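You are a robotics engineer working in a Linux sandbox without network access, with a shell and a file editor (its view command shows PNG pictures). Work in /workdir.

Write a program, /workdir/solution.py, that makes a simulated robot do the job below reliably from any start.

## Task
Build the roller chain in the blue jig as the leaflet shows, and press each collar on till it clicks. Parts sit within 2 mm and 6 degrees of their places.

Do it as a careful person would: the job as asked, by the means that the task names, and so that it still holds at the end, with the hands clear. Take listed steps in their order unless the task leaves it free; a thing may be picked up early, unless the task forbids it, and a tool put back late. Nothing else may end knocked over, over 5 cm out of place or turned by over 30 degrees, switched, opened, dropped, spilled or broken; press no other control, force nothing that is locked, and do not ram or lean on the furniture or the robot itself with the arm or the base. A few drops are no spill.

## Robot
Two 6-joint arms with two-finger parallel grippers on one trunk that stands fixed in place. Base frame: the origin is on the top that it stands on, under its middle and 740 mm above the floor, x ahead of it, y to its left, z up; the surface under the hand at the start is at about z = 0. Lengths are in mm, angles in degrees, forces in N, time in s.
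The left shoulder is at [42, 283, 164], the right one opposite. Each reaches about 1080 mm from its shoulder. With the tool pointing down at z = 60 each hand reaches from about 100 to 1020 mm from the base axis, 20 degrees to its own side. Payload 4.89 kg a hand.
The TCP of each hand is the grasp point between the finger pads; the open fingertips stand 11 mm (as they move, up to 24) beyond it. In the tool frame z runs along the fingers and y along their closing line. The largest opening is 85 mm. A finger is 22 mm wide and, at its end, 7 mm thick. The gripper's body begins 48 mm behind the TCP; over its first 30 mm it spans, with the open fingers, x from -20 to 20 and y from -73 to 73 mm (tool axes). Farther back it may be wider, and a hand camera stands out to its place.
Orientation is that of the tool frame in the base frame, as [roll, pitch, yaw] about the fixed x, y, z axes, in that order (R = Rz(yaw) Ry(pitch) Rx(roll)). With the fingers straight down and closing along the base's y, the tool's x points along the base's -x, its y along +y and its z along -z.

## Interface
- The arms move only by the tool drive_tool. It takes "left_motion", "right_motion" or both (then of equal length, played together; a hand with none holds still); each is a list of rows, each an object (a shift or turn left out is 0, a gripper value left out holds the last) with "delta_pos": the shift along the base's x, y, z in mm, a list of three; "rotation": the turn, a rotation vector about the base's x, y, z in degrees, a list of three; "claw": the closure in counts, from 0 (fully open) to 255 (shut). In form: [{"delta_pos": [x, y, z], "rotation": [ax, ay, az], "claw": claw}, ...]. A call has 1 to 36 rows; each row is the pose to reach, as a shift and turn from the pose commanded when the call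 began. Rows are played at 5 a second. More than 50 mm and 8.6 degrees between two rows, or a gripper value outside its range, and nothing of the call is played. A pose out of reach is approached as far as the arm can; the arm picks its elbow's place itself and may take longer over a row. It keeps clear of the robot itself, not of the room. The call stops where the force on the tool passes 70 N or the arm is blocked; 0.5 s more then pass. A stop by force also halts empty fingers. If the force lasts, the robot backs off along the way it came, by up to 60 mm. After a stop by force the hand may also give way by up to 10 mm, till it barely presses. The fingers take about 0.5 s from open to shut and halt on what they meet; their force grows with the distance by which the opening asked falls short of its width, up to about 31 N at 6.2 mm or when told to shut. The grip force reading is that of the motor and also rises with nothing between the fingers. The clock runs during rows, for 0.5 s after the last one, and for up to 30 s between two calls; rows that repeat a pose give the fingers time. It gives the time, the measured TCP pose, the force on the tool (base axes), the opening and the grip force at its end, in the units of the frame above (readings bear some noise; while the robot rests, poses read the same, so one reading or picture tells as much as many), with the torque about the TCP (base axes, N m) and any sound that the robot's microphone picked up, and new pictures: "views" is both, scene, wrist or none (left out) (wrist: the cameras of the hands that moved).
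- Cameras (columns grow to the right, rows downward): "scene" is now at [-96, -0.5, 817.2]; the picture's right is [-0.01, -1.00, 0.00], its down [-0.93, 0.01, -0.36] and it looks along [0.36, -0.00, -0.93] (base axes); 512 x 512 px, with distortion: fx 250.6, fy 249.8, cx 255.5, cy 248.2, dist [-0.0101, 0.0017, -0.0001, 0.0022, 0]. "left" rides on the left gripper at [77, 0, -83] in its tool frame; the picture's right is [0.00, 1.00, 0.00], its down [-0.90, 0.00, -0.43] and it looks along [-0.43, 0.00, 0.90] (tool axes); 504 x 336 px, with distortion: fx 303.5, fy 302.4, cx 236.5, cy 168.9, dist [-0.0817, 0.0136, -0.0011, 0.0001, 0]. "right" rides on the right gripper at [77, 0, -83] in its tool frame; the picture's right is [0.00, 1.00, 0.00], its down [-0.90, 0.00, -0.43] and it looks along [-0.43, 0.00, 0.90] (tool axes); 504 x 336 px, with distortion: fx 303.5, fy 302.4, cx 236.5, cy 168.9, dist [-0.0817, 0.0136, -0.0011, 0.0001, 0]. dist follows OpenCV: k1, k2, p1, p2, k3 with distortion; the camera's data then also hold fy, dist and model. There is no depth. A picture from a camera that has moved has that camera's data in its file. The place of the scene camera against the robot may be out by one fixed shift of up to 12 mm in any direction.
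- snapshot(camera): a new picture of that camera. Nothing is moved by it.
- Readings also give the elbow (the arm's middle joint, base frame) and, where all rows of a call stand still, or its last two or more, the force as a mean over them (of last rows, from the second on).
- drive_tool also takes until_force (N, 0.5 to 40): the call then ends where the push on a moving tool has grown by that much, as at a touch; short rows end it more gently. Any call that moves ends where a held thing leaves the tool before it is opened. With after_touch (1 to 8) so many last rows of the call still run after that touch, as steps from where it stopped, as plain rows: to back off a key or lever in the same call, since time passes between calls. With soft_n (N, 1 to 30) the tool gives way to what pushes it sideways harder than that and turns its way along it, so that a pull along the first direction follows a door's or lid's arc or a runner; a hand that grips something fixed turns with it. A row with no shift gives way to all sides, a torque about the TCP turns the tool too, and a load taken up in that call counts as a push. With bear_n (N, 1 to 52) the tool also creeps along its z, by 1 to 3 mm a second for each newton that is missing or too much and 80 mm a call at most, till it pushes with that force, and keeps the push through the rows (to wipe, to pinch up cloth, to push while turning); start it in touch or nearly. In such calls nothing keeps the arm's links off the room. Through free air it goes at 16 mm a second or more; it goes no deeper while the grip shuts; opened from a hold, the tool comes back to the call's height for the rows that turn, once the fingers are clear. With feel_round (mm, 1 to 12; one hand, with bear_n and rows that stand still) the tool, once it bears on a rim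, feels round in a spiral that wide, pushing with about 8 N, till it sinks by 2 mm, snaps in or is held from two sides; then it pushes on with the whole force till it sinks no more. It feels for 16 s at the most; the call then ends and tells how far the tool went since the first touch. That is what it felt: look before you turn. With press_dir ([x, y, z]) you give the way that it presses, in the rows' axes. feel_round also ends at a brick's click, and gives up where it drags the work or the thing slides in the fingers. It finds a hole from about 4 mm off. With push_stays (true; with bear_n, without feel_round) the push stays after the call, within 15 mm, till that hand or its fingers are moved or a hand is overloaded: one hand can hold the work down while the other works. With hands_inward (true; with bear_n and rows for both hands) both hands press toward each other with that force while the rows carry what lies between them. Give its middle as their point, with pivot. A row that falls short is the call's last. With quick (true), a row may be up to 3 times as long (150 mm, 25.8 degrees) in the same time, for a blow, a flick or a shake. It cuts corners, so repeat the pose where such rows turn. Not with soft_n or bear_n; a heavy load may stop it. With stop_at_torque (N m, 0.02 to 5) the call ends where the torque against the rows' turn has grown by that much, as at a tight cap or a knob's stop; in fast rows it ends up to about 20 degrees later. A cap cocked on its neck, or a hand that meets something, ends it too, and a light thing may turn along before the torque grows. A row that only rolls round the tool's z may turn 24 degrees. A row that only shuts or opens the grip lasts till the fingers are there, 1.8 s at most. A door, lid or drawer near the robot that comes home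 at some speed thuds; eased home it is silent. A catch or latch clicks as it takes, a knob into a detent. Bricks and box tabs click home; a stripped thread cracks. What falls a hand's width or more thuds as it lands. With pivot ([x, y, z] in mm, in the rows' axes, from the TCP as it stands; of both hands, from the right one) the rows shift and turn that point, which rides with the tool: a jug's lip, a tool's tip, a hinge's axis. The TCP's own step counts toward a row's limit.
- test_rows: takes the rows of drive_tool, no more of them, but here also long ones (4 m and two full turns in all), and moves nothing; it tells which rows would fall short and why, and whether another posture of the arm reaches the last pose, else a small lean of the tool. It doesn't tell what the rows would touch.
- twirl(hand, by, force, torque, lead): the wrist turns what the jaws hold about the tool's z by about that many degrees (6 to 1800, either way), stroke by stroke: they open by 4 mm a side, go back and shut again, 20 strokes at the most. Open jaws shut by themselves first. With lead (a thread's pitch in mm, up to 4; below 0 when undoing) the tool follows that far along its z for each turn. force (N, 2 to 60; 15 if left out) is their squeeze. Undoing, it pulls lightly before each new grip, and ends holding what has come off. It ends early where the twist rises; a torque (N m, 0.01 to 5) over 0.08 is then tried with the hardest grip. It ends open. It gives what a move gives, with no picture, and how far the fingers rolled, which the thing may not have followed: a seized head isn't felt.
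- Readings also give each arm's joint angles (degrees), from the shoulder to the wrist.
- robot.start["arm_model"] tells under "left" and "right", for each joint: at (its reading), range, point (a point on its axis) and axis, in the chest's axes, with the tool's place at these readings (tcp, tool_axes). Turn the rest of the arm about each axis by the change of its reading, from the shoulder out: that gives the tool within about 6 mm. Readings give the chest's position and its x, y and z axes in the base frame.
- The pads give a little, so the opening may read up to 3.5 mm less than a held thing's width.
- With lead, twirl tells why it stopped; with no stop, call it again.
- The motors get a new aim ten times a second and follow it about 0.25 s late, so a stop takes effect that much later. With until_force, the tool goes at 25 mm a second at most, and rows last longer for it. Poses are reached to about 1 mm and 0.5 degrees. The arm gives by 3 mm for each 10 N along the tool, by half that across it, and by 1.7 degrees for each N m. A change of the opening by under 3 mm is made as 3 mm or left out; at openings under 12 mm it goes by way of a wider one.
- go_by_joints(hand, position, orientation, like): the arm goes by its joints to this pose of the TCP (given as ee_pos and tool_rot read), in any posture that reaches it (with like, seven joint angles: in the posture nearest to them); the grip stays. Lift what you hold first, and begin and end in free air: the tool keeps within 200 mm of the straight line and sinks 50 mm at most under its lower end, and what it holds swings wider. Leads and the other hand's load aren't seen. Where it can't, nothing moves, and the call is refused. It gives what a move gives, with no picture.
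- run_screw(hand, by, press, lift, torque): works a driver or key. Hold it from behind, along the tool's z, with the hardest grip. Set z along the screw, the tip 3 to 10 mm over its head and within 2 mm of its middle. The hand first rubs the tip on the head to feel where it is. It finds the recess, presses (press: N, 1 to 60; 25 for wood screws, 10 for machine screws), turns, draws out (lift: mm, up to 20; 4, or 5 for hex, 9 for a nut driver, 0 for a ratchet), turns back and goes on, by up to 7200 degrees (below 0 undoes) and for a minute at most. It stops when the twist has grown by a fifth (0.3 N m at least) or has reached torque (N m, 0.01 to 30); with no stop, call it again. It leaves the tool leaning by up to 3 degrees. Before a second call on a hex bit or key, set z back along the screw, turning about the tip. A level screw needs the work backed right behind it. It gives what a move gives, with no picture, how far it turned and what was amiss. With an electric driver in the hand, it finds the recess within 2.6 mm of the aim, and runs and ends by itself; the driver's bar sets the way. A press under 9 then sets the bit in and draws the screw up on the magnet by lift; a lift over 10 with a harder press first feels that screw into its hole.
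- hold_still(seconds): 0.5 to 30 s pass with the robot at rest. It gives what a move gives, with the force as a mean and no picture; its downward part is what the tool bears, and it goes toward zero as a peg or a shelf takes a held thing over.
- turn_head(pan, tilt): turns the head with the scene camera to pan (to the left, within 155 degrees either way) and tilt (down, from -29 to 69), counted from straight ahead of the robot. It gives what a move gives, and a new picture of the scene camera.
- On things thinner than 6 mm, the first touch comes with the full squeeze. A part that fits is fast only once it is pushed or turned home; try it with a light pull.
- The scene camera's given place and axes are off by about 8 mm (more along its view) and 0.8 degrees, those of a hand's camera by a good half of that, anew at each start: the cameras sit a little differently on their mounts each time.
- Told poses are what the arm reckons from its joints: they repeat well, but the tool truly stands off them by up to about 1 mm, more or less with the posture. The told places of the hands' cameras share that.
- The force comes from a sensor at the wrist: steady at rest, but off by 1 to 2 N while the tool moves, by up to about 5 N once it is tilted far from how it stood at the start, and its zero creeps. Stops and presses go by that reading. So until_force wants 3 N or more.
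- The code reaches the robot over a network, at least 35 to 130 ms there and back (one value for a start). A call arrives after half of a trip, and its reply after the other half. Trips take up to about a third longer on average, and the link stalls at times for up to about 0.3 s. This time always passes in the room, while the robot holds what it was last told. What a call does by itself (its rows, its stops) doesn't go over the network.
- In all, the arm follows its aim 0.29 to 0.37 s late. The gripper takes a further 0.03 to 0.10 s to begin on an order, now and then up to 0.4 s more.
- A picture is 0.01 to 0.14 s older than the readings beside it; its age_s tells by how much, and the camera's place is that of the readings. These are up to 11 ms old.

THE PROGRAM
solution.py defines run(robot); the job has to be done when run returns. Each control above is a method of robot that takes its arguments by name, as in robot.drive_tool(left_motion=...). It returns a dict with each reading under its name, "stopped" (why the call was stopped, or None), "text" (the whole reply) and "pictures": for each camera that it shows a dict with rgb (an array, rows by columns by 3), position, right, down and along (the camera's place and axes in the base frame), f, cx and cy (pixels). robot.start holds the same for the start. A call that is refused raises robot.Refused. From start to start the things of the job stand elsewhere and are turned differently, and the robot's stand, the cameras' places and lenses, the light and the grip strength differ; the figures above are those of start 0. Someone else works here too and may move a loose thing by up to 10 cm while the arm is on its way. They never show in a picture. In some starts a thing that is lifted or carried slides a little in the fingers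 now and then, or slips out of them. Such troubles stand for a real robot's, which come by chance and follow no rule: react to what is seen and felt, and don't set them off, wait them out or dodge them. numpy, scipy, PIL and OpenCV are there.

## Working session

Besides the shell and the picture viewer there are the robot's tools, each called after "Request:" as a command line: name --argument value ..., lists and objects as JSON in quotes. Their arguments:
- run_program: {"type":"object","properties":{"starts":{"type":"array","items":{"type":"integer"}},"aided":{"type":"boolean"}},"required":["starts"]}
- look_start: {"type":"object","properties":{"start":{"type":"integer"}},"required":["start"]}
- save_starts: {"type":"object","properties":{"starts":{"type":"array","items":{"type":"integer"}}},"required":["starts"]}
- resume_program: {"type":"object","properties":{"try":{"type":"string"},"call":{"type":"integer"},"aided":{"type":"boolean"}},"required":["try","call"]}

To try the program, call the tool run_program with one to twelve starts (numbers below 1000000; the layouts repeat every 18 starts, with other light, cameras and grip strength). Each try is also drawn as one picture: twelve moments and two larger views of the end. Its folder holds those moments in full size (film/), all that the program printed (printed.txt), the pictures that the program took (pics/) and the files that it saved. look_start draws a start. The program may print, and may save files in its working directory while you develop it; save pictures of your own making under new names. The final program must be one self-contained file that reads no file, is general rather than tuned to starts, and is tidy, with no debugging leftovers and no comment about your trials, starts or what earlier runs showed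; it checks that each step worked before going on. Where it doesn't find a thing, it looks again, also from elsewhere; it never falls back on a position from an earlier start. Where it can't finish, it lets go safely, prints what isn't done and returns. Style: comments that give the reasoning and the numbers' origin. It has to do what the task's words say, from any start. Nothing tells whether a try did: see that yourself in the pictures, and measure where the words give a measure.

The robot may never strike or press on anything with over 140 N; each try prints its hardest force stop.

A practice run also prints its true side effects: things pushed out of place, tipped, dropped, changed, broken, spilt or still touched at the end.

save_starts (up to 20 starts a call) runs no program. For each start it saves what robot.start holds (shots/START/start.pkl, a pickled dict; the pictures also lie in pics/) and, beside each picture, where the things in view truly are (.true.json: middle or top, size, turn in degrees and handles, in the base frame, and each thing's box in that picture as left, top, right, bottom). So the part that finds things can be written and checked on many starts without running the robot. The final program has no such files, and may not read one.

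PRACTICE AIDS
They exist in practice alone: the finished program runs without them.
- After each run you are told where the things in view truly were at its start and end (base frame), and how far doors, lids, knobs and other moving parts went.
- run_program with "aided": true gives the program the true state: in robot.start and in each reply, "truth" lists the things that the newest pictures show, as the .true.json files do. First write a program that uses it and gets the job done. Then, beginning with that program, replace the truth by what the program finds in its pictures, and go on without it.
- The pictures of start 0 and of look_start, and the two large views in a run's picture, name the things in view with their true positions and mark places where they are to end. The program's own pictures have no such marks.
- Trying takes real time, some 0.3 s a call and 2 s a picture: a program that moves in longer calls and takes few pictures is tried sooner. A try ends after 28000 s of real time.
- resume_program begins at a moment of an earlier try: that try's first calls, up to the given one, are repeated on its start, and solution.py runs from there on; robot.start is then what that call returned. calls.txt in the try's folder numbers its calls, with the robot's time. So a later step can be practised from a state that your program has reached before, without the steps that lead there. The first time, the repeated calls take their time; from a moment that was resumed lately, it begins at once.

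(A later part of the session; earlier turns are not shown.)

```bash
cd /workdir && ls && wc -l src/*.py && cat mk.sh
```

```text
__pycache__
b0.txt
b1.pkl
b1.txt
cal1.py
cal_left.npy
cal_right.npy
cands.pkl
collect2.py
data.py
e.py
ed.py
ev.sh
exp1.py
exp2.py
exp3.py
exp_end.py
exp_tail.py
kind_a.pkl
kind_b.pkl
kind_c.pkl
kind_d.pkl
lg.sh
lib0.py
lib1.py
meas.py
mech.py
mk.sh
mont.py
o1.txt
o2.txt
off.py
p1.py
p2.py
p3.py
p4.py
p5.py
p6.py
p7.py
p8.py
pics
pv.py
res.py
runs
shots
sits.pkl
sm.sh
solution.py
src
src_bak1
src_bak2
src_bak3
src_bak4
src_bak5
src_bak6
src_bak7
src_bak8
start0
stats.pkl
survey.pkl
t.py
t10.py
t11.py
t12.py
t13.py
t14.py
t15.py
t16.py
t17.py
t18.py
t19.py
t2.py
t20.py
t21.py
t22.py
t23.py
t24.py
t25.py
t26.py
t27.py
t28.py
t29.py
t3.py
t30.py
t31.py
t32.py
t33.py
t34.py
t35.py
t36.py
t37.py
t38.py
t39.py
t4.py
t40.py
t41.py
t42.py
t43.py
t44.py
t45.py
t46.py
t47.py
t48.py
t49.py
t5.py
t50.py
t51.py
t52.py
t53.py
t54.py
t55.py
t56.py
t57.py
t6.py
t60.py
t61.py
t62.py
t63.py
t64.py
t65.py
t66.py
t67.py
t7.py
t8.py
t9.py
v
    72 src/a_head.py
   162 src/b_shapes.py
   239 src/c_picture.py
    68 src/collect.py
   276 src/d_find.py
   122 src/e_arm.py
   272 src/f_bench.py
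   187 src/g_motion.py
   168 src/h_grasp.py
   557 src/i_job.py
    84 src/z_dev.py
  2207 total
#!/bin/bash
# mk.sh [final | drop probability]
cd /workdir
if [ "$1" = final ]; then cat $(ls src/[a-y]_*.py) > solution.py; else cat src/[a-z]_*.py > solution.py; echo "DROP = ${1:-0.0}" >> solution.py; fi
python3 -m py_compile solution.py && wc -l solution.py
```

```bash
cd /workdir && cat src/a_head.py src/b_shapes.py src/c_picture.py
```

```text
"""Builds the roller chain of the leaflet in the blue jig.

The leaflet's steps: four pins head down into the pockets, two outer plates over pins 1-2 and 3-4,
three roller links (post to pin 1, pins 2-3, pin 4 to post), two more outer plates, four collars.

The holes forgive about 2 mm, while a hand camera's told place is 5 mm out. So each hand first
calibrates its camera on the jig. Parts are then found by their flat top faces (their sides only
mirror the mat), measured again close up, measured in the fingers, set down by feel and checked.
Lengths are in mm, angles in degrees, forces in N.
"""
import math
from collections import Counter
from contextlib import suppress
from copy import copy
from dataclasses import dataclass, replace
from functools import cache, cached_property
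from itertools import combinations, pairwise, product

import cv2
import numpy as np
from scipy import ndimage
from scipy.linalg import null_space
from scipy.sparse.csgraph import dijkstra
from scipy.spatial.transform import Rotation

# Sizes, measured with the calibrated hand cameras; the pitch is on the jig's label.
PITCH = 50.0
JIG_HALF = (160.2, 26.0)
JIG_TOP = 14.0
POCKET_RADIUS, POCKET_FLOOR = 7.55, 10.2
POST_X, WASHER_RADIUS, POST_TOP = 125.0, 10.0, 32.4
HEAD_RADIUS, HEAD_TOP, SHANK_RADIUS, TIP_RADIUS = 7.0, 3.6, 4.0, 2.6
EYE_RADIUS, HOLE_RADIUS, WAIST = 12.0, 4.55, 8.65
LENGTH = PITCH + 2 * EYE_RADIUS
COLLAR_RADIUS, BORE_RADIUS = 8.5, 4.4
HEIGHT = {"pin": 44.3, "plate": 4.3, "link": 20.3, "collar": 9.0}
ROUND = ("pin", "collar")
POCKETS = (-75.0, -25.0, 25.0, 75.0)
# The plates lie across the two rails of a wooden rest. A white board and a red fence stand about too.
REST_HALF, REST_BASE, REST_TOP = (88.0, 42.0), 8.0, 16.0
RAIL_HALF, RAIL_Y = (84.0, 3.0), 13.0
BOARD_HALF, BOARD_TOP = (75.0, 42.0), 12.0
FENCE_TOP = 42.0

UP = np.array([0.0, 0.0, 1.0])


def turn(axis, degrees):
    return Rotation.from_rotvec(np.radians(degrees) * np.asarray(axis, float)).as_matrix()


def heading(degrees):
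    return np.array([math.cos(math.radians(degrees)), math.sin(math.radians(degrees)), 0.0])


def bearing(vector):
    return math.degrees(math.atan2(vector[1], vector[0]))


def wrap(angle, period=360.0):
    return (angle + period / 2) % period - period / 2


def ramp(values, zero, one):
    return np.clip((values - zero) / (one - zero), 0.0, 1.0)


def gap(a, b):
    """Distance between two places, seen from above."""
    return math.hypot(a[0] - b[0], a[1] - b[1])


# ---------------------------------------------------------------------------------------------
# Shapes. An outline is an array of edge points, each with its tangent: shape (n, 2, 3).
# ---------------------------------------------------------------------------------------------

def arc(x, z, radius, count, start=0.0, span=360.0):
    angles = np.radians(start + span * (np.arange(count) + 0.5) / count)
    cos, sin, flat = np.cos(angles), np.sin(angles), np.zeros(count)
    return np.stack([np.c_[x + radius * cos, radius * sin, flat + z], np.c_[-sin, cos, flat]], axis=1)


def segment(a, b, count):
    a, b = np.array(a, float), np.array(b, float)
    points = a + (b - a) * (np.arange(count)[:, None] + 0.5) / count
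    return np.stack([points, np.tile((b - a) / np.linalg.norm(b - a), (count, 1))], axis=1)


def placed(outline, origin, axes):
    result = outline @ axes.T
    result[:, 0] += origin
    return result


def plate_contour():
    """Round an outer plate or a roller link, anticlockwise: two eyes, and a waist that bows in by 1.8 mm."""
    x = np.linspace(18, -18, 11)
    bow = 1.8 / 18 ** 2
    waist = np.stack([np.c_[x, WAIST + bow * x * x, 0 * x], np.c_[0 * x - 1, -2 * bow * x, 0 * x]], axis=1)
    half = np.concatenate([arc(PITCH / 2, 0, EYE_RADIUS, 20, -100, 200), waist])
    return np.concatenate([half, half * (-1, -1, 1)])


def raised(outline, z):
    return placed(outline, z * UP, np.eye(3))


def frame_at(values):
    """The place and axes of what stands on the bench at x, y and yaw."""
    return np.array([values[0], values[1], 0.0]), turn(UP, values[2])


def corners(half, z):
    return np.array([(-1, -1, 1), (1, -1, 1), (1, 1, 1), (-1, 1, 1)]) * (*half, z)


def rectangle(half, z, inset=0.0):
    ends = corners(np.subtract(half, inset), z)
    return np.concatenate([segment(ends[k - 1], ends[k], 60 if k % 2 else 14) for k in range(4)])


# A part's frame has its origin in the middle of its underside, z up and x along its length.
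CONTOUR = {"plate": plate_contour(), "link": plate_contour(), "collar": arc(0, 0, COLLAR_RADIUS, 32)}
HOLES = {kind: [arc(x, 0, HOLE_RADIUS, 12) for x in (-PITCH / 2, PITCH / 2)] for kind in ("plate", "link")}
HOLES["collar"] = [arc(0, 0, BORE_RADIUS, 12)]
OUTLINE = {kind: raised(np.concatenate([CONTOUR[kind], *HOLES[kind]]), HEIGHT[kind]) for kind in CONTOUR}
OUTLINE["pin"] = np.concatenate([arc(0, HEAD_TOP, HEAD_RADIUS, 28), arc(0, HEIGHT["pin"], TIP_RADIUS, 16)])
# Points on a part's upper face, clear of its edges, and the colour that they show.
FACE = {"pin": arc(0, HEAD_TOP, 5.6, 24)[:, 0], "collar": arc(0, HEIGHT["collar"], 6.5, 24)[:, 0],
        **{kind: np.linspace((-15, 0, HEIGHT[kind]), (15, 0, HEIGHT[kind]), 12) for kind in ("plate", "link")}}
COLOUR = {kind: "brass" if kind == "collar" else "grey" for kind in HEIGHT}
# Rims, as x, z and radius, whose hulls make up the whole part.
PIECES = {kind: [np.concatenate([arc(*rim, 24)[:, 0] for rim in piece]) for piece in pieces] for kind, pieces in {
    "pin": [[(0, 0, HEAD_RADIUS), (0, HEAD_TOP, HEAD_RADIUS)],
            [(0, HEAD_TOP, SHANK_RADIUS), (0, 41, SHANK_RADIUS), (0, HEIGHT["pin"], TIP_RADIUS)]],
    "plate": [product((-PITCH / 2, PITCH / 2), (0, HEIGHT["plate"]), [EYE_RADIUS])],
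    "link": [product((-PITCH / 2, PITCH / 2), (0, HEIGHT["link"]), [EYE_RADIUS])],
    "collar": [[(0, 0, COLLAR_RADIUS), (0, HEIGHT["collar"], COLLAR_RADIUS)]]}.items()}
JIG_RIM = rectangle(JIG_HALF, JIG_TOP)
JIG_MARKS = np.concatenate([arc(x, JIG_TOP, POCKET_RADIUS, 20) for x in POCKETS]
                           + [arc(x, JIG_TOP + HEIGHT["plate"], WASHER_RADIUS, 24) for x in (-POST_X, POST_X)])
# Points whose hulls make up the jig: the bar, then its washers, posts and bolts.
JIG_SOLIDS = [corners(JIG_HALF, JIG_TOP)] + [
    arc(side * x, z, radius, 12)[:, 0] for side in (1, -1) for x, z, radius in (
        (POST_X, JIG_TOP + HEIGHT["plate"], WASHER_RADIUS), (POST_X, POST_TOP, SHANK_RADIUS), (150, 18.0, 6.5))]
REST_SOLIDS = [corners(REST_HALF, REST_BASE)] + [corners(RAIL_HALF, REST_TOP) + (0, y, 0) for y in (-RAIL_Y, RAIL_Y)]
BOARD_SOLIDS = [corners(BOARD_HALF, BOARD_TOP)]


@dataclass(eq=False)
class Part:
    kind: str
    origin: np.ndarray
    axes: np.ndarray
    score: float = 1.0

    @property
    def middle(self):
        return self.origin + self.axes[:, 2] * HEIGHT[self.kind] / 2

    @property
    def lean(self):
        return math.degrees(math.atan2(gap(self.axes[:, 2], UP), self.axes[2, 2]))

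    @property
    def lying(self):
        return self.lean > 50

    @property
    def top(self):
        return self.origin + self.axes[:, 2] * HEIGHT[self.kind]

    @property
    def body(self):
        """Points whose hull is the part."""
        return self.origin + np.concatenate(PIECES[self.kind]) @ self.axes.T

    @property
    def floor(self):
        return float(self.body[:, 2].min())

    def meets(self, points, margin):
        """Whether any of the points is within that margin of the box round the part."""
        local, body = (points - self.origin) @ self.axes, np.concatenate(PIECES[self.kind])
        return bool(((local > body.min(0) - margin) & (local < body.max(0) + margin)).all(1).any())

    def moved(self, shift, rotation=(0, 0, 0)):
        """The part shifted, and turned about its middle by a rotation vector."""
        axes = turn(rotation, 1.0) @ self.axes
        return replace(self, origin=self.middle + shift - axes[:, 2] * HEIGHT[self.kind] / 2, axes=axes)

    def out_of(self, origin, axes):
        """The part, given in a frame, in that frame's parent."""
        return replace(self, origin=origin + axes @ self.origin, axes=axes @ self.axes)

    def into(self, origin, axes):
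        return replace(self, origin=(self.origin - origin) @ axes, axes=axes.T @ self.axes)


# The leaflet's steps, as each part's seat in the jig's frame.
SEATS = [Part(kind, np.array([x, 0.0, z]), np.eye(3)) for kind, places, z in (
    ("pin", POCKETS, POCKET_FLOOR), ("plate", (-50, 50), JIG_TOP), ("link", (-100, 0, 100), 18.2),
    ("plate", (-50, 50), 38.3), ("collar", POCKETS, 42.4)) for x in places]
NEEDED = Counter(seat.kind for seat in SEATS)


def resting(kind, place, yaw=0.0, lying=False):
    """A part at rest with its middle over a place on its floor. A lying pin slopes from head to tip."""
    slope = math.degrees(math.atan((HEAD_RADIUS - SHANK_RADIUS) / (41 - HEAD_TOP))) if kind == "pin" else 0
    part = Part(kind, np.zeros(3), turn(UP, yaw) @ turn((1, 0, 0), 90 + slope if lying else 0))
    return part.moved(place - np.r_[part.middle[:2], part.floor])


def settled(part):
    """The part as it comes to rest when it is let go just over the mat."""
    yaw = bearing(part.axes[:, 2]) + 90 if part.lying else bearing(part.axes[:, 0])
    return resting(part.kind, part.middle * (1, 1, 0), yaw, part.lying)


def tip_reach(opening):
    """How far the fingertips stand beyond the TCP; found by touching the bench at these openings."""
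    return float(np.interp(opening, (18, 32, 52, 68, 85), (24.3, 23.3, 20.5, 16.6, 10.8)))


def finger_boxes(opening):
    """Boxes round one finger in the tool frame, as (half width in x, y from, y to, z from, z to).

    They are the pad, its carrier and the linkage, which reaches the told 73 mm when open.
    """
    tip, inner = tip_reach(opening), opening / 2
    return [(11, inner, inner + 7.5, tip - 38, tip), (11, inner + 5, inner + 15, tip - 38, tip - 6),
            (16, inner + 3, inner + 33, tip - 60, tip - 37), (20, inner + 3, 73, -80, tip - 56)]


# ---------------------------------------------------------------------------------------------
# Pictures, and fitting outlines to their edges
# ---------------------------------------------------------------------------------------------

# Where a hand camera is told to sit in the tool frame, and its right, down and along there.
CAMERA_PLACE = np.array([77.0, 0.0, -83.0])
CAMERA_AXES = np.array([[0.0, 1.0, 0.0], [-0.9026, 0.0, -0.4305], [-0.4305, 0.0, 0.9026]])


def chroma_of(rgb):
    """Log ratios red/green and blue/green, which don't depend on how bright the light is."""
    logs = np.log(rgb + 6)
    return logs[..., ::2] - logs[..., 1:2]


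class Camera:
    """What is learnt of a camera: its mounting error, its channels' gains and its remaining tint to red."""

    def __init__(self):
        self.shift, self.rotation, self.gains, self.tint = np.zeros(3), np.eye(3), np.ones(3, np.float32), 0.0

    def set_error(self, error):
        self.shift, self.rotation = np.array(error[:3]), turn(error[3:], 1.0)


class Picture:
    def __init__(self, data, camera, tool=None, opening=85.0):
        """tool is the (place, axes) of the hand that carries the camera, if one does."""
        self.data, self.camera, self.tool, self.opening = data, camera, tool, opening
        self.told_axes = np.array([data["right"], data["down"], data["along"]], float)
        self.raw = cv2.GaussianBlur(data["rgb"].astype(np.float32), (0, 0), 0.6)

    @property
    def eye(self):
        return self.data["position"] + self.camera.shift @ self.told_axes

    @property
    def axes(self):
        return self.camera.rotation @ self.told_axes

    def foreseen(self, tool, opening):
        """The same hand camera at another (place, axes) of its hand, to tell what it would show."""
        view = copy(self)
        view.data = {**self.data, "position": tool[0] + tool[1] @ CAMERA_PLACE}
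        view.told_axes, view.tool, view.opening = CAMERA_AXES @ tool[1].T, tool, opening
        return view

    def pixels(self, points):
        """Projects points with OpenCV's lens model; those far outside the view get -1000."""
        local = (points - self.eye) @ self.axes.T
        depth = np.maximum(local[..., 2], 1e-3)
        x, y = local[..., 0] / depth, local[..., 1] / depth
        k1, k2, p1, p2, k3 = self.data["dist"]
        r2 = x * x + y * y
        radial = 1 + r2 * (k1 + r2 * (k2 + r2 * k3))
        column = self.data["f"] * (x * radial + 2 * p1 * x * y + p2 * (r2 + 2 * x * x)) + self.data["cx"]
        row = self.data["fy"] * (y * radial + p1 * (r2 + 2 * y * y) + 2 * p2 * x * y) + self.data["cy"]
        return np.where(r2[..., None] < 4, np.stack([column, row], -1), -1000.0)

    def shows(self, points, border=3):
        """Whether points are inside the picture and not behind the hand's own fingers."""
        pixels = self.pixels(points)
        rows, columns = self.raw.shape[:2]
        shown = ((pixels >= border) & (pixels < (columns - border, rows - border))).all(-1)
        if self.tool is not None:
            place, axes = self.tool
            eye, rays = (self.eye - place) @ axes, (points - self.eye) @ axes + 1e-9
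            for half, y0, y1, z0, z1 in finger_boxes(self.opening):
                for side in (1, -1):
                    a = ((-half, side * y0, z0) - eye) / rays
                    b = ((half, side * y1, z1) - eye) / rays
                    enters, leaves = np.minimum(a, b).max(-1), np.maximum(a, b).min(-1)
                    shown &= (enters > leaves) | (enters > 0.99)
        return shown

    def sample(self, image, pixels, mode=cv2.INTER_LINEAR):
        return cv2.remap(image, pixels.astype(np.float32), None, mode, borderMode=cv2.BORDER_REPLICATE)

    def at(self, image, points):
        return self.sample(image, self.pixels(points)[None])[0]

    @cached_property
    def clipped(self):
        return ramp(self.raw, 225, 250)

    @cached_property
    def smooth(self):
        """The picture in balance. A clipped channel is raised to the brightest one, so that white stays white."""
        balanced = self.raw * self.camera.gains
        return balanced + self.clipped * (balanced.max(2, keepdims=True) - balanced)

    @cached_property
    def chroma(self):
        return chroma_of(self.smooth)

    @cached_property
    def mat_brightness(self):
        return float(np.average(self.smooth[..., 1], weights=self.colour("mat") + 1e-6))

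    def colour(self, name):
        """How much each pixel, from 0 to 1, has that colour.

        Measured chromas: mat (-0.69, -0.2), up to (-0.35, -0.15) in glare; jig (-0.35, 0.31);
        steel and white things (0, -0.05); wood (0.23, -0.39); brass (0.2, -0.75); fence (0.5, -0.1).
        """
        red, blue = self.chroma[..., 0] - self.camera.tint, self.chroma[..., 1]
        if name == "mat":
            return ramp(red, -0.2, -0.32) * ramp(blue, 0.06, -0.02) * ramp(blue, -0.55, -0.4)
        if name == "blue":
            return ramp(blue, 0.08, 0.2) * ramp(red, -0.05, -0.15)
        if name == "grey":
            return ramp(red, -0.42, -0.14) * ramp(red, 0.2, 0.1) * ramp(blue, 0.2, 0.1) * ramp(blue, -0.32, -0.2)
        if name == "white":
            return self.colour("grey") * ramp(self.smooth[..., 1] / self.mat_brightness, 1.0, 1.6)
        if name == "brass":
            # Where it glints, the red and green channels clip and the blue ratio shrinks.
            blue = blue - 0.3 * self.clipped[..., 0] * (1 - self.clipped[..., 2])
            return ramp(blue, -0.42, -0.6) * ramp(red, -0.2, -0.02) * ramp(self.smooth[..., 0], 28, 48)
        if name == "wood":
            return ramp(red, 0.08, 0.16) * ramp(blue, -0.18, -0.28) * ramp(blue, -0.65, -0.55)
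        return ramp(red, 0.22, 0.32) * ramp(blue, -0.28, -0.2)

    def patches(self, name):
        """A colour as a picture whose edges can be fitted."""
        return cv2.GaussianBlur(100 * self.colour(name), (0, 0), 0.8)

    def edges(self, outline, reach, image=None):
        """Looks across an outline, up to reach pixels, for the strongest change of colour.

        Gives the edge pixels, the outline's normals there and the edges' strengths (0 if unseen).
        """
        image = self.smooth if image is None else image
        pixels = self.pixels(outline[:, 0])
        along = self.pixels(outline[:, 0] + 0.1 * outline[:, 1]) - pixels
        along /= np.linalg.norm(along, axis=1, keepdims=True) + 1e-9
        normals = along[:, ::-1] * (1, -1)
        steps = np.arange(-reach - 0.5, reach + 0.51, 0.25)
        line = pixels[:, None] + normals[:, None] * steps[None, :, None]
        profile = sum(self.sample(image, line + k * along[:, None], cv2.INTER_CUBIC) for k in (-0.7, 0, 0.7)) / 3
        slope = np.linalg.norm(np.atleast_3d(profile[:, 4:] - profile[:, :-4]), axis=2)
        before, here, after, steps = slope[:, :-2], slope[:, 1:-1], slope[:, 2:], steps[3:-3]
        peaks = np.where((here >= before) & (here > after), here, 0)
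        best = np.arange(len(outline)), np.argmax(peaks * np.exp(-0.7 * (steps / reach) ** 2), axis=1)
        curve = np.minimum(before[best] - 2 * here[best] + after[best], -1e-6)
        offsets = steps[best[1]] + 0.25 * np.clip(0.5 * (before[best] - after[best]) / curve, -1, 1)
        return pixels + normals * offsets[:, None], normals, peaks[best] * self.shows(outline[:, 0])

    def support(self, outline, image=None):
        """The share of an outline's shown points that have an edge within a pixel; 1.5 for blurred patches."""
        found, _, strength = self.edges(outline, 2.5 if image is None else 3.5, image)
        miss = np.linalg.norm(found - self.pixels(outline[:, 0]), axis=1) / (1 if image is None else 1.5)
        shown = self.shows(outline[:, 0]).sum()
        return float((ramp(strength, 3, 9) * ramp(miss, 1.4, 0.7)).sum() / max(shown, len(outline) / 2))


def fit(pictures, outline_of, start, spread, reaches, images=None, first=0.0):
    """Moves the parameters of outline_of(parameters) until it lies on the pictures' edges.

    spread says how far each parameter may be expected to stray from its start, and first is a guess at
    that. Edges are sought anew in each round, with shorter reach; the Cauchy loss disregards those of
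    other things.
    """
    start = np.array(start, float)
    values = start + first
    for reach in reaches:
        outline = outline_of(values)
        found = [picture.edges(outline, reach, image)
                 for picture, image in zip(pictures, images or [None] * len(pictures))]
        weights = [ramp(strength, 3, 12) for _, _, strength in found]
        scale = max(0.4, reach / 5)
        for _ in range(4):
            def misses(trial):
                points = outline_of(trial)[:, 0]
                return np.concatenate([((picture.pixels(points) - pixels) * normals).sum(1)
                                       for picture, (pixels, normals, _) in zip(pictures, found)])
            miss = misses(values)
            slopes = np.stack([(misses(values + 0.01 * step) - miss) / 0.01 for step in np.eye(len(values))], 1)
            weight = np.concatenate(weights) / (scale ** 2 + miss ** 2)
            prior = 1 / np.square(spread)
            values -= np.linalg.solve(slopes.T @ (slopes * weight[:, None]) + np.diag(prior),
                                      slopes.T @ (weight * miss) + prior * (values - start))
    outline_of(values)
    return values


def fit_part(pictures, part, spread, reaches=(3, 2, 1.5), axes=np.eye(3)):
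    """The part where the pictures show it; spread is for its shift and its turn along axes."""
    def trial(values):
        return part.moved(axes @ values[:3], axes @ values[3:])

    def outline_of(values):
        moved = trial(values)
        return placed(outline, moved.origin, moved.axes)

    def hues(picture):
        """A round side shows stripes of light that are stronger than its edges, but all of one hue."""
        patches = picture.patches(COLOUR[part.kind])
        return patches if part.kind in ROUND else np.dstack([picture.smooth, patches])

    images = [hues(picture) if part.lying else None for picture in pictures]
    outline = seen_outline(pictures[-1], part)
    found = trial(fit(pictures, outline_of, np.zeros(6), np.maximum(spread, 1e-3), reaches, images))
    found.score = min(picture.support(placed(seen_outline(picture, found), found.origin, found.axes), image)
                      for picture, image in zip(pictures, images))
    return found


def seen_outline(picture, part):
    """The edges to look for, in the part's frame: those of its top face, unless it lies on its side."""
    eye = (picture.eye - part.origin) @ part.axes
    if part.kind == "pin":
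        return pin_outline(eye, part.lying)
    if not part.lying:
        return OUTLINE[part.kind]
    # The faces now stand upright and mirror the mat, which leaves the near half of the curved side.
    contour, height, thick = CONTOUR[part.kind], HEIGHT[part.kind], HEIGHT["plate"]
    near = contour[(np.cross(contour[:, 1], UP) * (eye - contour[:, 0])).sum(1) > 0.1 * np.linalg.norm(eye)]
    across = contour[:, 0] @ np.cross(UP, eye)
    ends = [segment(end, end + height * UP, 6) for end in contour[[across.argmin(), across.argmax()], 0]]
    window = [raised(near[abs(near[:, 0, 0]) < 14], z) for z in (thick, height - thick) if part.kind == "link"]
    return np.concatenate([near, raised(near, height), *ends, *window])


def pin_outline(eye, lying):
    """A lying pin shows its silhouette, a standing one its tip and what the shank leaves of its head."""
    def shadow(points):
        rays = points - eye
        return (rays @ null_space(eye[None]) * (eye @ eye) / (rays @ eye)[:, None]).astype(np.float32)

    hulls = [piece[cv2.convexHull(shadow(piece), returnPoints=False)[:, 0]] for piece in PIECES["pin"]]
    outline = OUTLINE["pin"]
    if lying:
        outline = np.concatenate([segment(a, b, math.ceil(np.linalg.norm(b - a) / 2))
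                                  for hull in hulls for a, b in zip(hull, np.roll(hull, 1, axis=0))])
    depths = np.array([[cv2.pointPolygonTest(flat, point, True) for point in shadow(outline[:, 0]).tolist()]
                       for flat in map(shadow, hulls)])
    return outline[depths.max(0) < 0.3 if lying else (outline[:, 0, 2] > HEAD_TOP) | (depths[1] < -0.6)]
```

```bash
cd /workdir && cat src/d_find.py
```

```text
# ---------------------------------------------------------------------------------------------
# Finding the jig and the parts
# ---------------------------------------------------------------------------------------------

def grid_points(xs, ys, z):
    x, y = np.meshgrid(xs, ys, indexing="ij")
    return np.stack([x, y, np.full_like(x, z)], -1)


def disc(radius):
    return cv2.getStructuringElement(cv2.MORPH_ELLIPSE, (2 * radius + 1, 2 * radius + 1))


def balance(pictures):
    """Sets a camera's gains by the mat, the commonest colour on the bench; a camera's cast may be strong."""
    points = grid_points(np.arange(100, 430, 6.0), np.arange(-450, 250, 6.0), 0.0).reshape(-1, 3)
    seen = mat = np.concatenate([picture.at(picture.raw, points)[picture.shows(points)] for picture in pictures])
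    for _ in range(3):
        miss = abs(chroma_of(seen) - np.median(chroma_of(mat), axis=0)).max(1)
        mat = seen[miss <= np.quantile(miss, 0.4)]
    pictures[0].camera.gains = np.float32((42, 90, 73)) / np.median(mat, axis=0)


def find_slab(picture, colour, half, top):
    """The x, y and yaw of the patch of that colour which best has that size at that height, or None."""
    points = grid_points(np.arange(50, 600, 2.0), np.arange(-680, 400, 2.0), top)
    patches = picture.sample(picture.colour(colour), picture.pixels(points)) > 0.5
    patches[patches] = picture.shows(points[patches])
    # Close the gaps that parts lying on it leave.
    labels, count = ndimage.label(ndimage.binary_closing(patches, iterations=3))
    best, least = None, 0.35
    for label in 1 + np.argsort(np.bincount(labels.ravel(), minlength=2)[1:])[::-1][:min(count, 8)]:
        middle, sides, angle = cv2.minAreaRect(points[labels == label][:, :2].astype(np.float32))
        # A side face adds up to 10 mm to the width, hence the looser measure across.
        wrong = abs(max(sides) / (2 * half[0]) - 1) + 0.4 * abs(min(sides) / (2 * half[1]) - 1)
        if wrong < least:
            best, least = (*middle, wrap(angle + (90 if sides[1] > sides[0] else 0) - 90, 180) + 90), wrong
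    return best


def calibrate(pictures, jig):
    """Fits the camera's mounting error and the jig's place to pictures of the jig from one hand.

    Gives the jig as this arm reckons it, and how well the pictures agree.
    """
    camera = pictures[0].camera
    balance(pictures)

    def outline_of(outline):
        def trial(values):
            camera.set_error(values[3:])
            return placed(outline, *frame_at(values))
        return trial

    # The scene camera may have put the jig 35 mm out, so first try at which shift it is blue within and not without.
    patches = [picture.patches("blue") for picture in pictures]
    shifts = grid_points(np.arange(-51, 52, 3.0), np.arange(-51, 52, 3.0), 0.0).reshape(-1, 3)
    inside, outside = (shifts[:, None] + placed(rectangle(JIG_HALF, JIG_TOP, by), *jig)[:, 0] for by in (6, -8))
    match = 0.0
    for picture, patch in zip(pictures, patches):
        contrast = picture.sample(patch, picture.pixels(inside)) - picture.sample(patch, picture.pixels(outside))
        match += np.average(contrast, axis=1, weights=picture.shows(inside) * picture.shows(outside) + 1e-6)
    spread = np.array([10, 10, 2, 5, 5, 5, 0.5, 0.5, 0.5])
    values = np.r_[(jig[0] + shifts[match.argmax()])[:2], bearing(jig[1][:, 0]), np.zeros(6)]
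    # The hand camera's told place puts it up to 30 pixels out.
    values = fit(pictures, outline_of(JIG_RIM), values, spread, (30, 20, 12, 8), patches)
    values = fit(pictures, outline_of(JIG_RIM), values, spread, (8, 5))
    whole = np.concatenate([JIG_RIM, JIG_MARKS])
    values = fit(pictures, outline_of(whole), values, spread, (4, 3, 2, 2))
    face = placed(rectangle(JIG_HALF, JIG_TOP, 8), *frame_at(values))[:, 0]
    seen = np.concatenate([picture.at(picture.chroma, face)[picture.shows(face)] for picture in pictures])
    # The mat's redness depends on glare; the jig's doesn't.
    camera.tint = float(np.median(seen[:, 0])) + 0.35
    # The rim alone would agree with a jig that is shifted along itself, so the marks have to agree too.
    rim, marks = ([picture.support(outline[picture.shows(outline[:, 0])]) for picture in pictures]
                  for outline in (placed(JIG_RIM, *frame_at(values)), placed(JIG_MARKS, *frame_at(values))))
    return frame_at(values), min(*rim, np.median(marks))


def align(scene, seen, jig):
    """Corrects the scene camera's told place by the known jig, which it had shown at seen."""
    def rim(values):
        scene.camera.set_error(values)
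        return placed(JIG_RIM, *jig)

    # It may be out by more than half the jig's width, and would then take one long edge for the other.
    first = np.r_[scene.told_axes @ (jig[0] - seen[0]), 0, 0, 0]
    fit([scene], rim, np.zeros(6), (7, 7, 9, 0.6, 0.6, 0.6), (5, 4, 3, 2), [scene.patches("blue")], first)


class Plan:
    """A picture laid out flat on the bench, to be searched for round edges and faces.

    A level plane at another height shows as this plan scaled about the point under the camera.
    """

    def __init__(self, picture):
        self.picture, self.eye = picture, picture.eye
        self.step = self.eye[2] / 380  # a little finer than the pixels
        # It is centred where the camera looks, but no more than 45 degrees out.
        centre = self.eye + picture.axes[2] * self.eye[2] / max(-picture.axes[2, 2], math.sqrt(0.5))
        offsets = np.arange(-430, 430) * self.step
        self.points = grid_points(centre[0] + offsets, centre[1] + offsets, 0.0)
        self.pixels = picture.pixels(self.points)
        coarse = picture.shows(self.points[2::4, 2::4]).astype(np.uint8)
        self.shown = cv2.erode(cv2.resize(coarse, self.pixels.shape[:2], interpolation=cv2.INTER_NEAREST),
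                               np.ones((7, 7), np.uint8)).astype(np.float32)
        flat = cv2.GaussianBlur(picture.sample(np.log(picture.smooth + 20), self.pixels), (0, 0), 0.7)
        down, across = np.gradient(flat, axis=(0, 1))
        xx, yy, xy = (down * down).sum(2), (across * across).sum(2), (down * across).sum(2)
        # An edge's direction as a doubled angle, so that light on dark counts like dark on light.
        weight = self.shown / (xx + yy + 0.05 ** 2)
        self.direction = ((xx - yy) * weight, 2 * xy * weight)

    def colour(self, name):
        return self.picture.sample(self.picture.colour(name), self.pixels) * self.shown

    def scale(self, z):
        return self.eye[2] / (self.eye[2] - z)

    def lifted(self, image, z):
        """An image of the plan, moved so that each cell tells of the point at height z over it."""
        scale = self.scale(z)
        under = (self.eye[:2] - self.points[0, 0, :2]) / self.step
        matrix = np.array([[scale, 0, under[1] * (1 - scale)], [0, scale, under[0] * (1 - scale)]])
        return cv2.warpAffine(image, matrix, image.shape, flags=cv2.INTER_LINEAR | cv2.WARP_INVERSE_MAP)

    def offsets(self, z, radius):
        size = self.step / self.scale(z)
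        half = int(radius / size) + 3
        return *(np.mgrid[-half:half + 1, -half:half + 1] * size), size

    def ring(self, z, radius):
        """How much of a circle at that height is lined with edges."""
        x, y, size = self.offsets(z, radius)
        r2 = x * x + y * y + 1e-9
        weight = np.exp(-0.5 * ((np.sqrt(r2) - radius) / (0.7 * size)) ** 2)
        weight /= weight.sum()
        kernels = ((x * x - y * y) / r2 * weight, 2 * x * y / r2 * weight)
        return self.lifted(sum(cv2.filter2D(field, -1, kernel) for field, kernel in zip(self.direction, kernels)), z)

    def face(self, image, z, inner, outer):
        """The mean of an image over a flat ring at that height."""
        x, y, size = self.offsets(z, outer)
        r = np.hypot(x, y)
        kernel = ramp(outer - r, -size / 2, size / 2) * (ramp(r - inner, -size / 2, size / 2) if inner else 1)
        return self.lifted(cv2.filter2D(image, -1, kernel / kernel.sum()), z)

    def bar(self, image, z, length, width, yaw):
        """By how much an image is greater within a level bar than beside it and beyond its ends."""
        x, y, _ = self.offsets(z, length / 2 + 9)
        along, across = (abs(x * way[0] + y * way[1]) for way in (heading(yaw), heading(yaw + 90)))
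        along, across = along - length / 2, across - width / 2
        within = (along < -3) & (across < -1.5)
        beside = (along < -7) & (abs(across - 4.5) < 1.5)
        beyond = (abs(along - 6) < 2) & (across < 0)
        kernel = within / within.sum() - beside / beside.sum() - beyond / beyond.sum()
        return self.lifted(cv2.filter2D(image, -1, kernel), z)

    def peaks(self, score, least, apart, most=16):
        """The places, best first, where score is the greatest of its surroundings."""
        size = 2 * int(apart / self.step) + 1
        cells = np.argwhere((score >= least) & (score == cv2.dilate(score, np.ones((size, size), np.uint8))))
        cells = sorted(map(tuple, cells), key=lambda cell: -score[cell])[:most]
        return [(self.points[cell].copy(), float(score[cell])) for cell in cells]


# Spreads of fits: a part slides over its floor, turns on it too, or may lean on something.
SLIDING, TURNING, LEANING = (3, 3, 0, 0, 0, 0), (3, 3, 0, 0, 0, 5), (3, 3, 6, 10, 10, 5)


def find_pins(plan, floor, ground):
    """Standing pins: a steel rim on ground of that colour and a small steel disc straight over it."""
    grey, rim, top = plan.colour("grey"), floor + HEAD_TOP, floor + HEIGHT["pin"]
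    head = plan.ring(rim, HEAD_RADIUS).clip(0) * plan.face(grey, rim, 4.5, 6.5)
    tip = plan.ring(top, TIP_RADIUS).clip(0) * plan.face(grey, top, 0, 1.8)
    on_ground = ramp(plan.face(plan.colour(ground), floor, 9.5, 13), 0.1, 0.3)
    pins = []
    for place, score in plan.peaks(np.sqrt(abs(head * (tip + 0.1))) * on_ground, 0.22, 12):
        pin = fit_part([plan.picture], resting("pin", place + floor * UP), SLIDING, (2, 1.5))
        pins.append(replace(pin, score=pin.score * min(1.0, score / 0.45)))
    return pins


def find_lying(plan, kind, length, width, z, known):
    """Steel parts on their sides: grey bars that aren't known parts. A pin's head may be at either end."""
    grey, yaws = plan.colour("grey"), np.arange(0, 180, 15)
    if kind == "link":
        # Close the window, 12 mm wide, between its two plates.
        grey = cv2.morphologyEx(grey, cv2.MORPH_CLOSE, disc(round(9 / plan.step)))
    elif kind == "plate":
        # Only its upper edge shows, which is too thin for these steps of yaw.
        grey = cv2.dilate(grey, disc(round((width - HEIGHT[kind]) / 2 / plan.step)))
    scores = np.array([plan.bar(grey, z, length, width, yaw) for yaw in yaws])
    parts = []
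    for place, _ in plan.peaks(cv2.GaussianBlur(scores.max(0), (0, 0), 1.0), 0.5, 25, 5):
        row, column = np.round((place - plan.points[0, 0])[:2] / plan.step).astype(int)
        yaw = yaws[scores[:, row, column].argmax()]
        guesses = [resting(kind, place, yaw + turned, True) for turned in ((90, -90) if kind == "pin" else (-5, 0, 5))]
        if not any(other.score > 0.85 and in_line(plan.picture, guesses[0], other) for other in known):
            fits = [fit_part([plan.picture], guess, TURNING, (5, 3, 2, 1.5)) for guess in guesses]
            parts.append(max(fits, key=lambda part: part.score))
    # Half hidden, too many things look like a bar.
    return [part for part in parts if plan.picture.shows(part.body, border=8).all()]


def find_plates(plan, top):
    """Outer plates and roller links: two steel eyes a pitch apart, with steel between them."""
    picture, grey = plan.picture, plan.colour("grey")
    eye = (plan.ring(top, HOLE_RADIUS) + plan.ring(top, EYE_RADIUS)).clip(0) * plan.face(grey, top, 6, 10.5) ** 2
    eyes = [place + top * UP for place, _ in plan.peaks(eye, 0.4, 10, 30)]
    parts = []
    for a, b in combinations(eyes, 2):
        face = np.linspace(a, b, 13)[2:-2]
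        if abs(gap(a, b) - PITCH) > 4.5 or picture.at(picture.colour("grey"), face).mean() < 0.7:
            continue
        # Plates are yellowish and links bluish, both less so the more they glint; only plates glint until
        # they clip. By this measure plates come to 0.1 or more, and links to 0.045 at the most.
        red, blue = np.median(picture.at(picture.chroma, face), axis=0) - (picture.camera.tint, 0)
        brightness = np.median(picture.at(picture.smooth, face)[:, 1]) / picture.mat_brightness
        clipped = np.median(picture.at(picture.clipped, face), axis=0).max()
        kind = "plate" if red - blue + 0.04 * brightness + 0.05 * clipped > 0.07 else "link"
        if top < HEIGHT[kind]:
            continue
        part = fit_part([picture], resting(kind, (a + b) / 2 - HEIGHT[kind] * UP, bearing(b - a)), TURNING)
        leaning = part if part.score > 0.8 else fit_part([picture], part, LEANING, (4, 3, 2, 1.5))
        parts.append(leaning if leaning.lean > 5 else part)
    return parts


def find_brass(plan):
    """Rough places of collars, whichever way they lie: small patches of brass."""
    brass, z = plan.colour("brass"), 13.0
    score = plan.face(brass, z, 0, 8.5) - plan.face(brass + 0.5 * plan.colour("wood"), z, 13, 17)
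    return [Part("collar", place + (z - HEIGHT["collar"]) * UP, np.eye(3), min(1.0, value / 0.5))
            for place, value in plan.peaks(score, 0.25, 14)]


def find_parts(plan, on_edge=False):
    parts = [*find_pins(plan, 0.0, "mat"), *find_pins(plan, JIG_TOP, "blue"), *find_brass(plan),
             *find_plates(plan, HEIGHT["plate"]), *find_plates(plan, HEIGHT["link"]),
             *find_plates(plan, HEIGHT["link"] + JIG_TOP)]
    return [*parts, *find_lying(plan, "pin", HEIGHT["pin"], 2 * SHANK_RADIUS, 6.0, parts),
            *find_lying(plan, "link", LENGTH, HEIGHT["link"], 14.0, parts),
            *(find_lying(plan, "plate", LENGTH + 3, 10.0, 21.0, parts) if on_edge else ())]


def measure(pictures, part, floors):
    """The part as two close looks from different heights show it, on whichever floor they agree on."""
    def trials(yaw, lying, spread):
        for floor in floors:
            trial = resting(kind, np.r_[part.middle[:2], floor], yaw, lying)
            trial = trial.moved((sight * (trial.middle[2] - part.middle[2]) / sight[2]) * (1, 1, 0))
            yield fit_part(pictures, trial, spread, (6, 4, 3, 2, 1.5))

    kind, sight, yaw = part.kind, part.middle - pictures[-1].eye, bearing(part.axes[:, 0])
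    spread = SLIDING if kind in ROUND and not part.lying else TURNING
    best = max(trials(yaw, part.lying, spread), key=lambda trial: trial.score)
    others = []
    if best.score < 0.8 and kind == "collar":
        others = [trial for yaw in range(0, 180, 20) for trial in trials(yaw, True, (3, 3, 0, 0, 0, 10))]
    elif best.score < 0.8 and kind != "pin":
        # A roll changes the outline so little that a fit finds it only from near by.
        starts = [best, *(part.moved(0, roll * part.axes[:, 0]) for roll in (0, 35, -35))]
        others = [fit_part(pictures, start, LEANING, (8, 6, 4, 3, 2, 1.5)) for start in starts]
    return max([best, *others], key=lambda trial: trial.score)


def in_line(picture, part, other):
    """Whether the picture shows the two at one spot, as one part taken for two heights would be."""
    if part.kind != other.kind and (part.kind in ROUND or other.kind in ROUND):
        return False
    a, b = ((each.middle if part.lying or other.lying else each.top) - picture.eye for each in (part, other))
    return np.linalg.norm(np.cross(a, b)) < 11 * np.linalg.norm(a)
```

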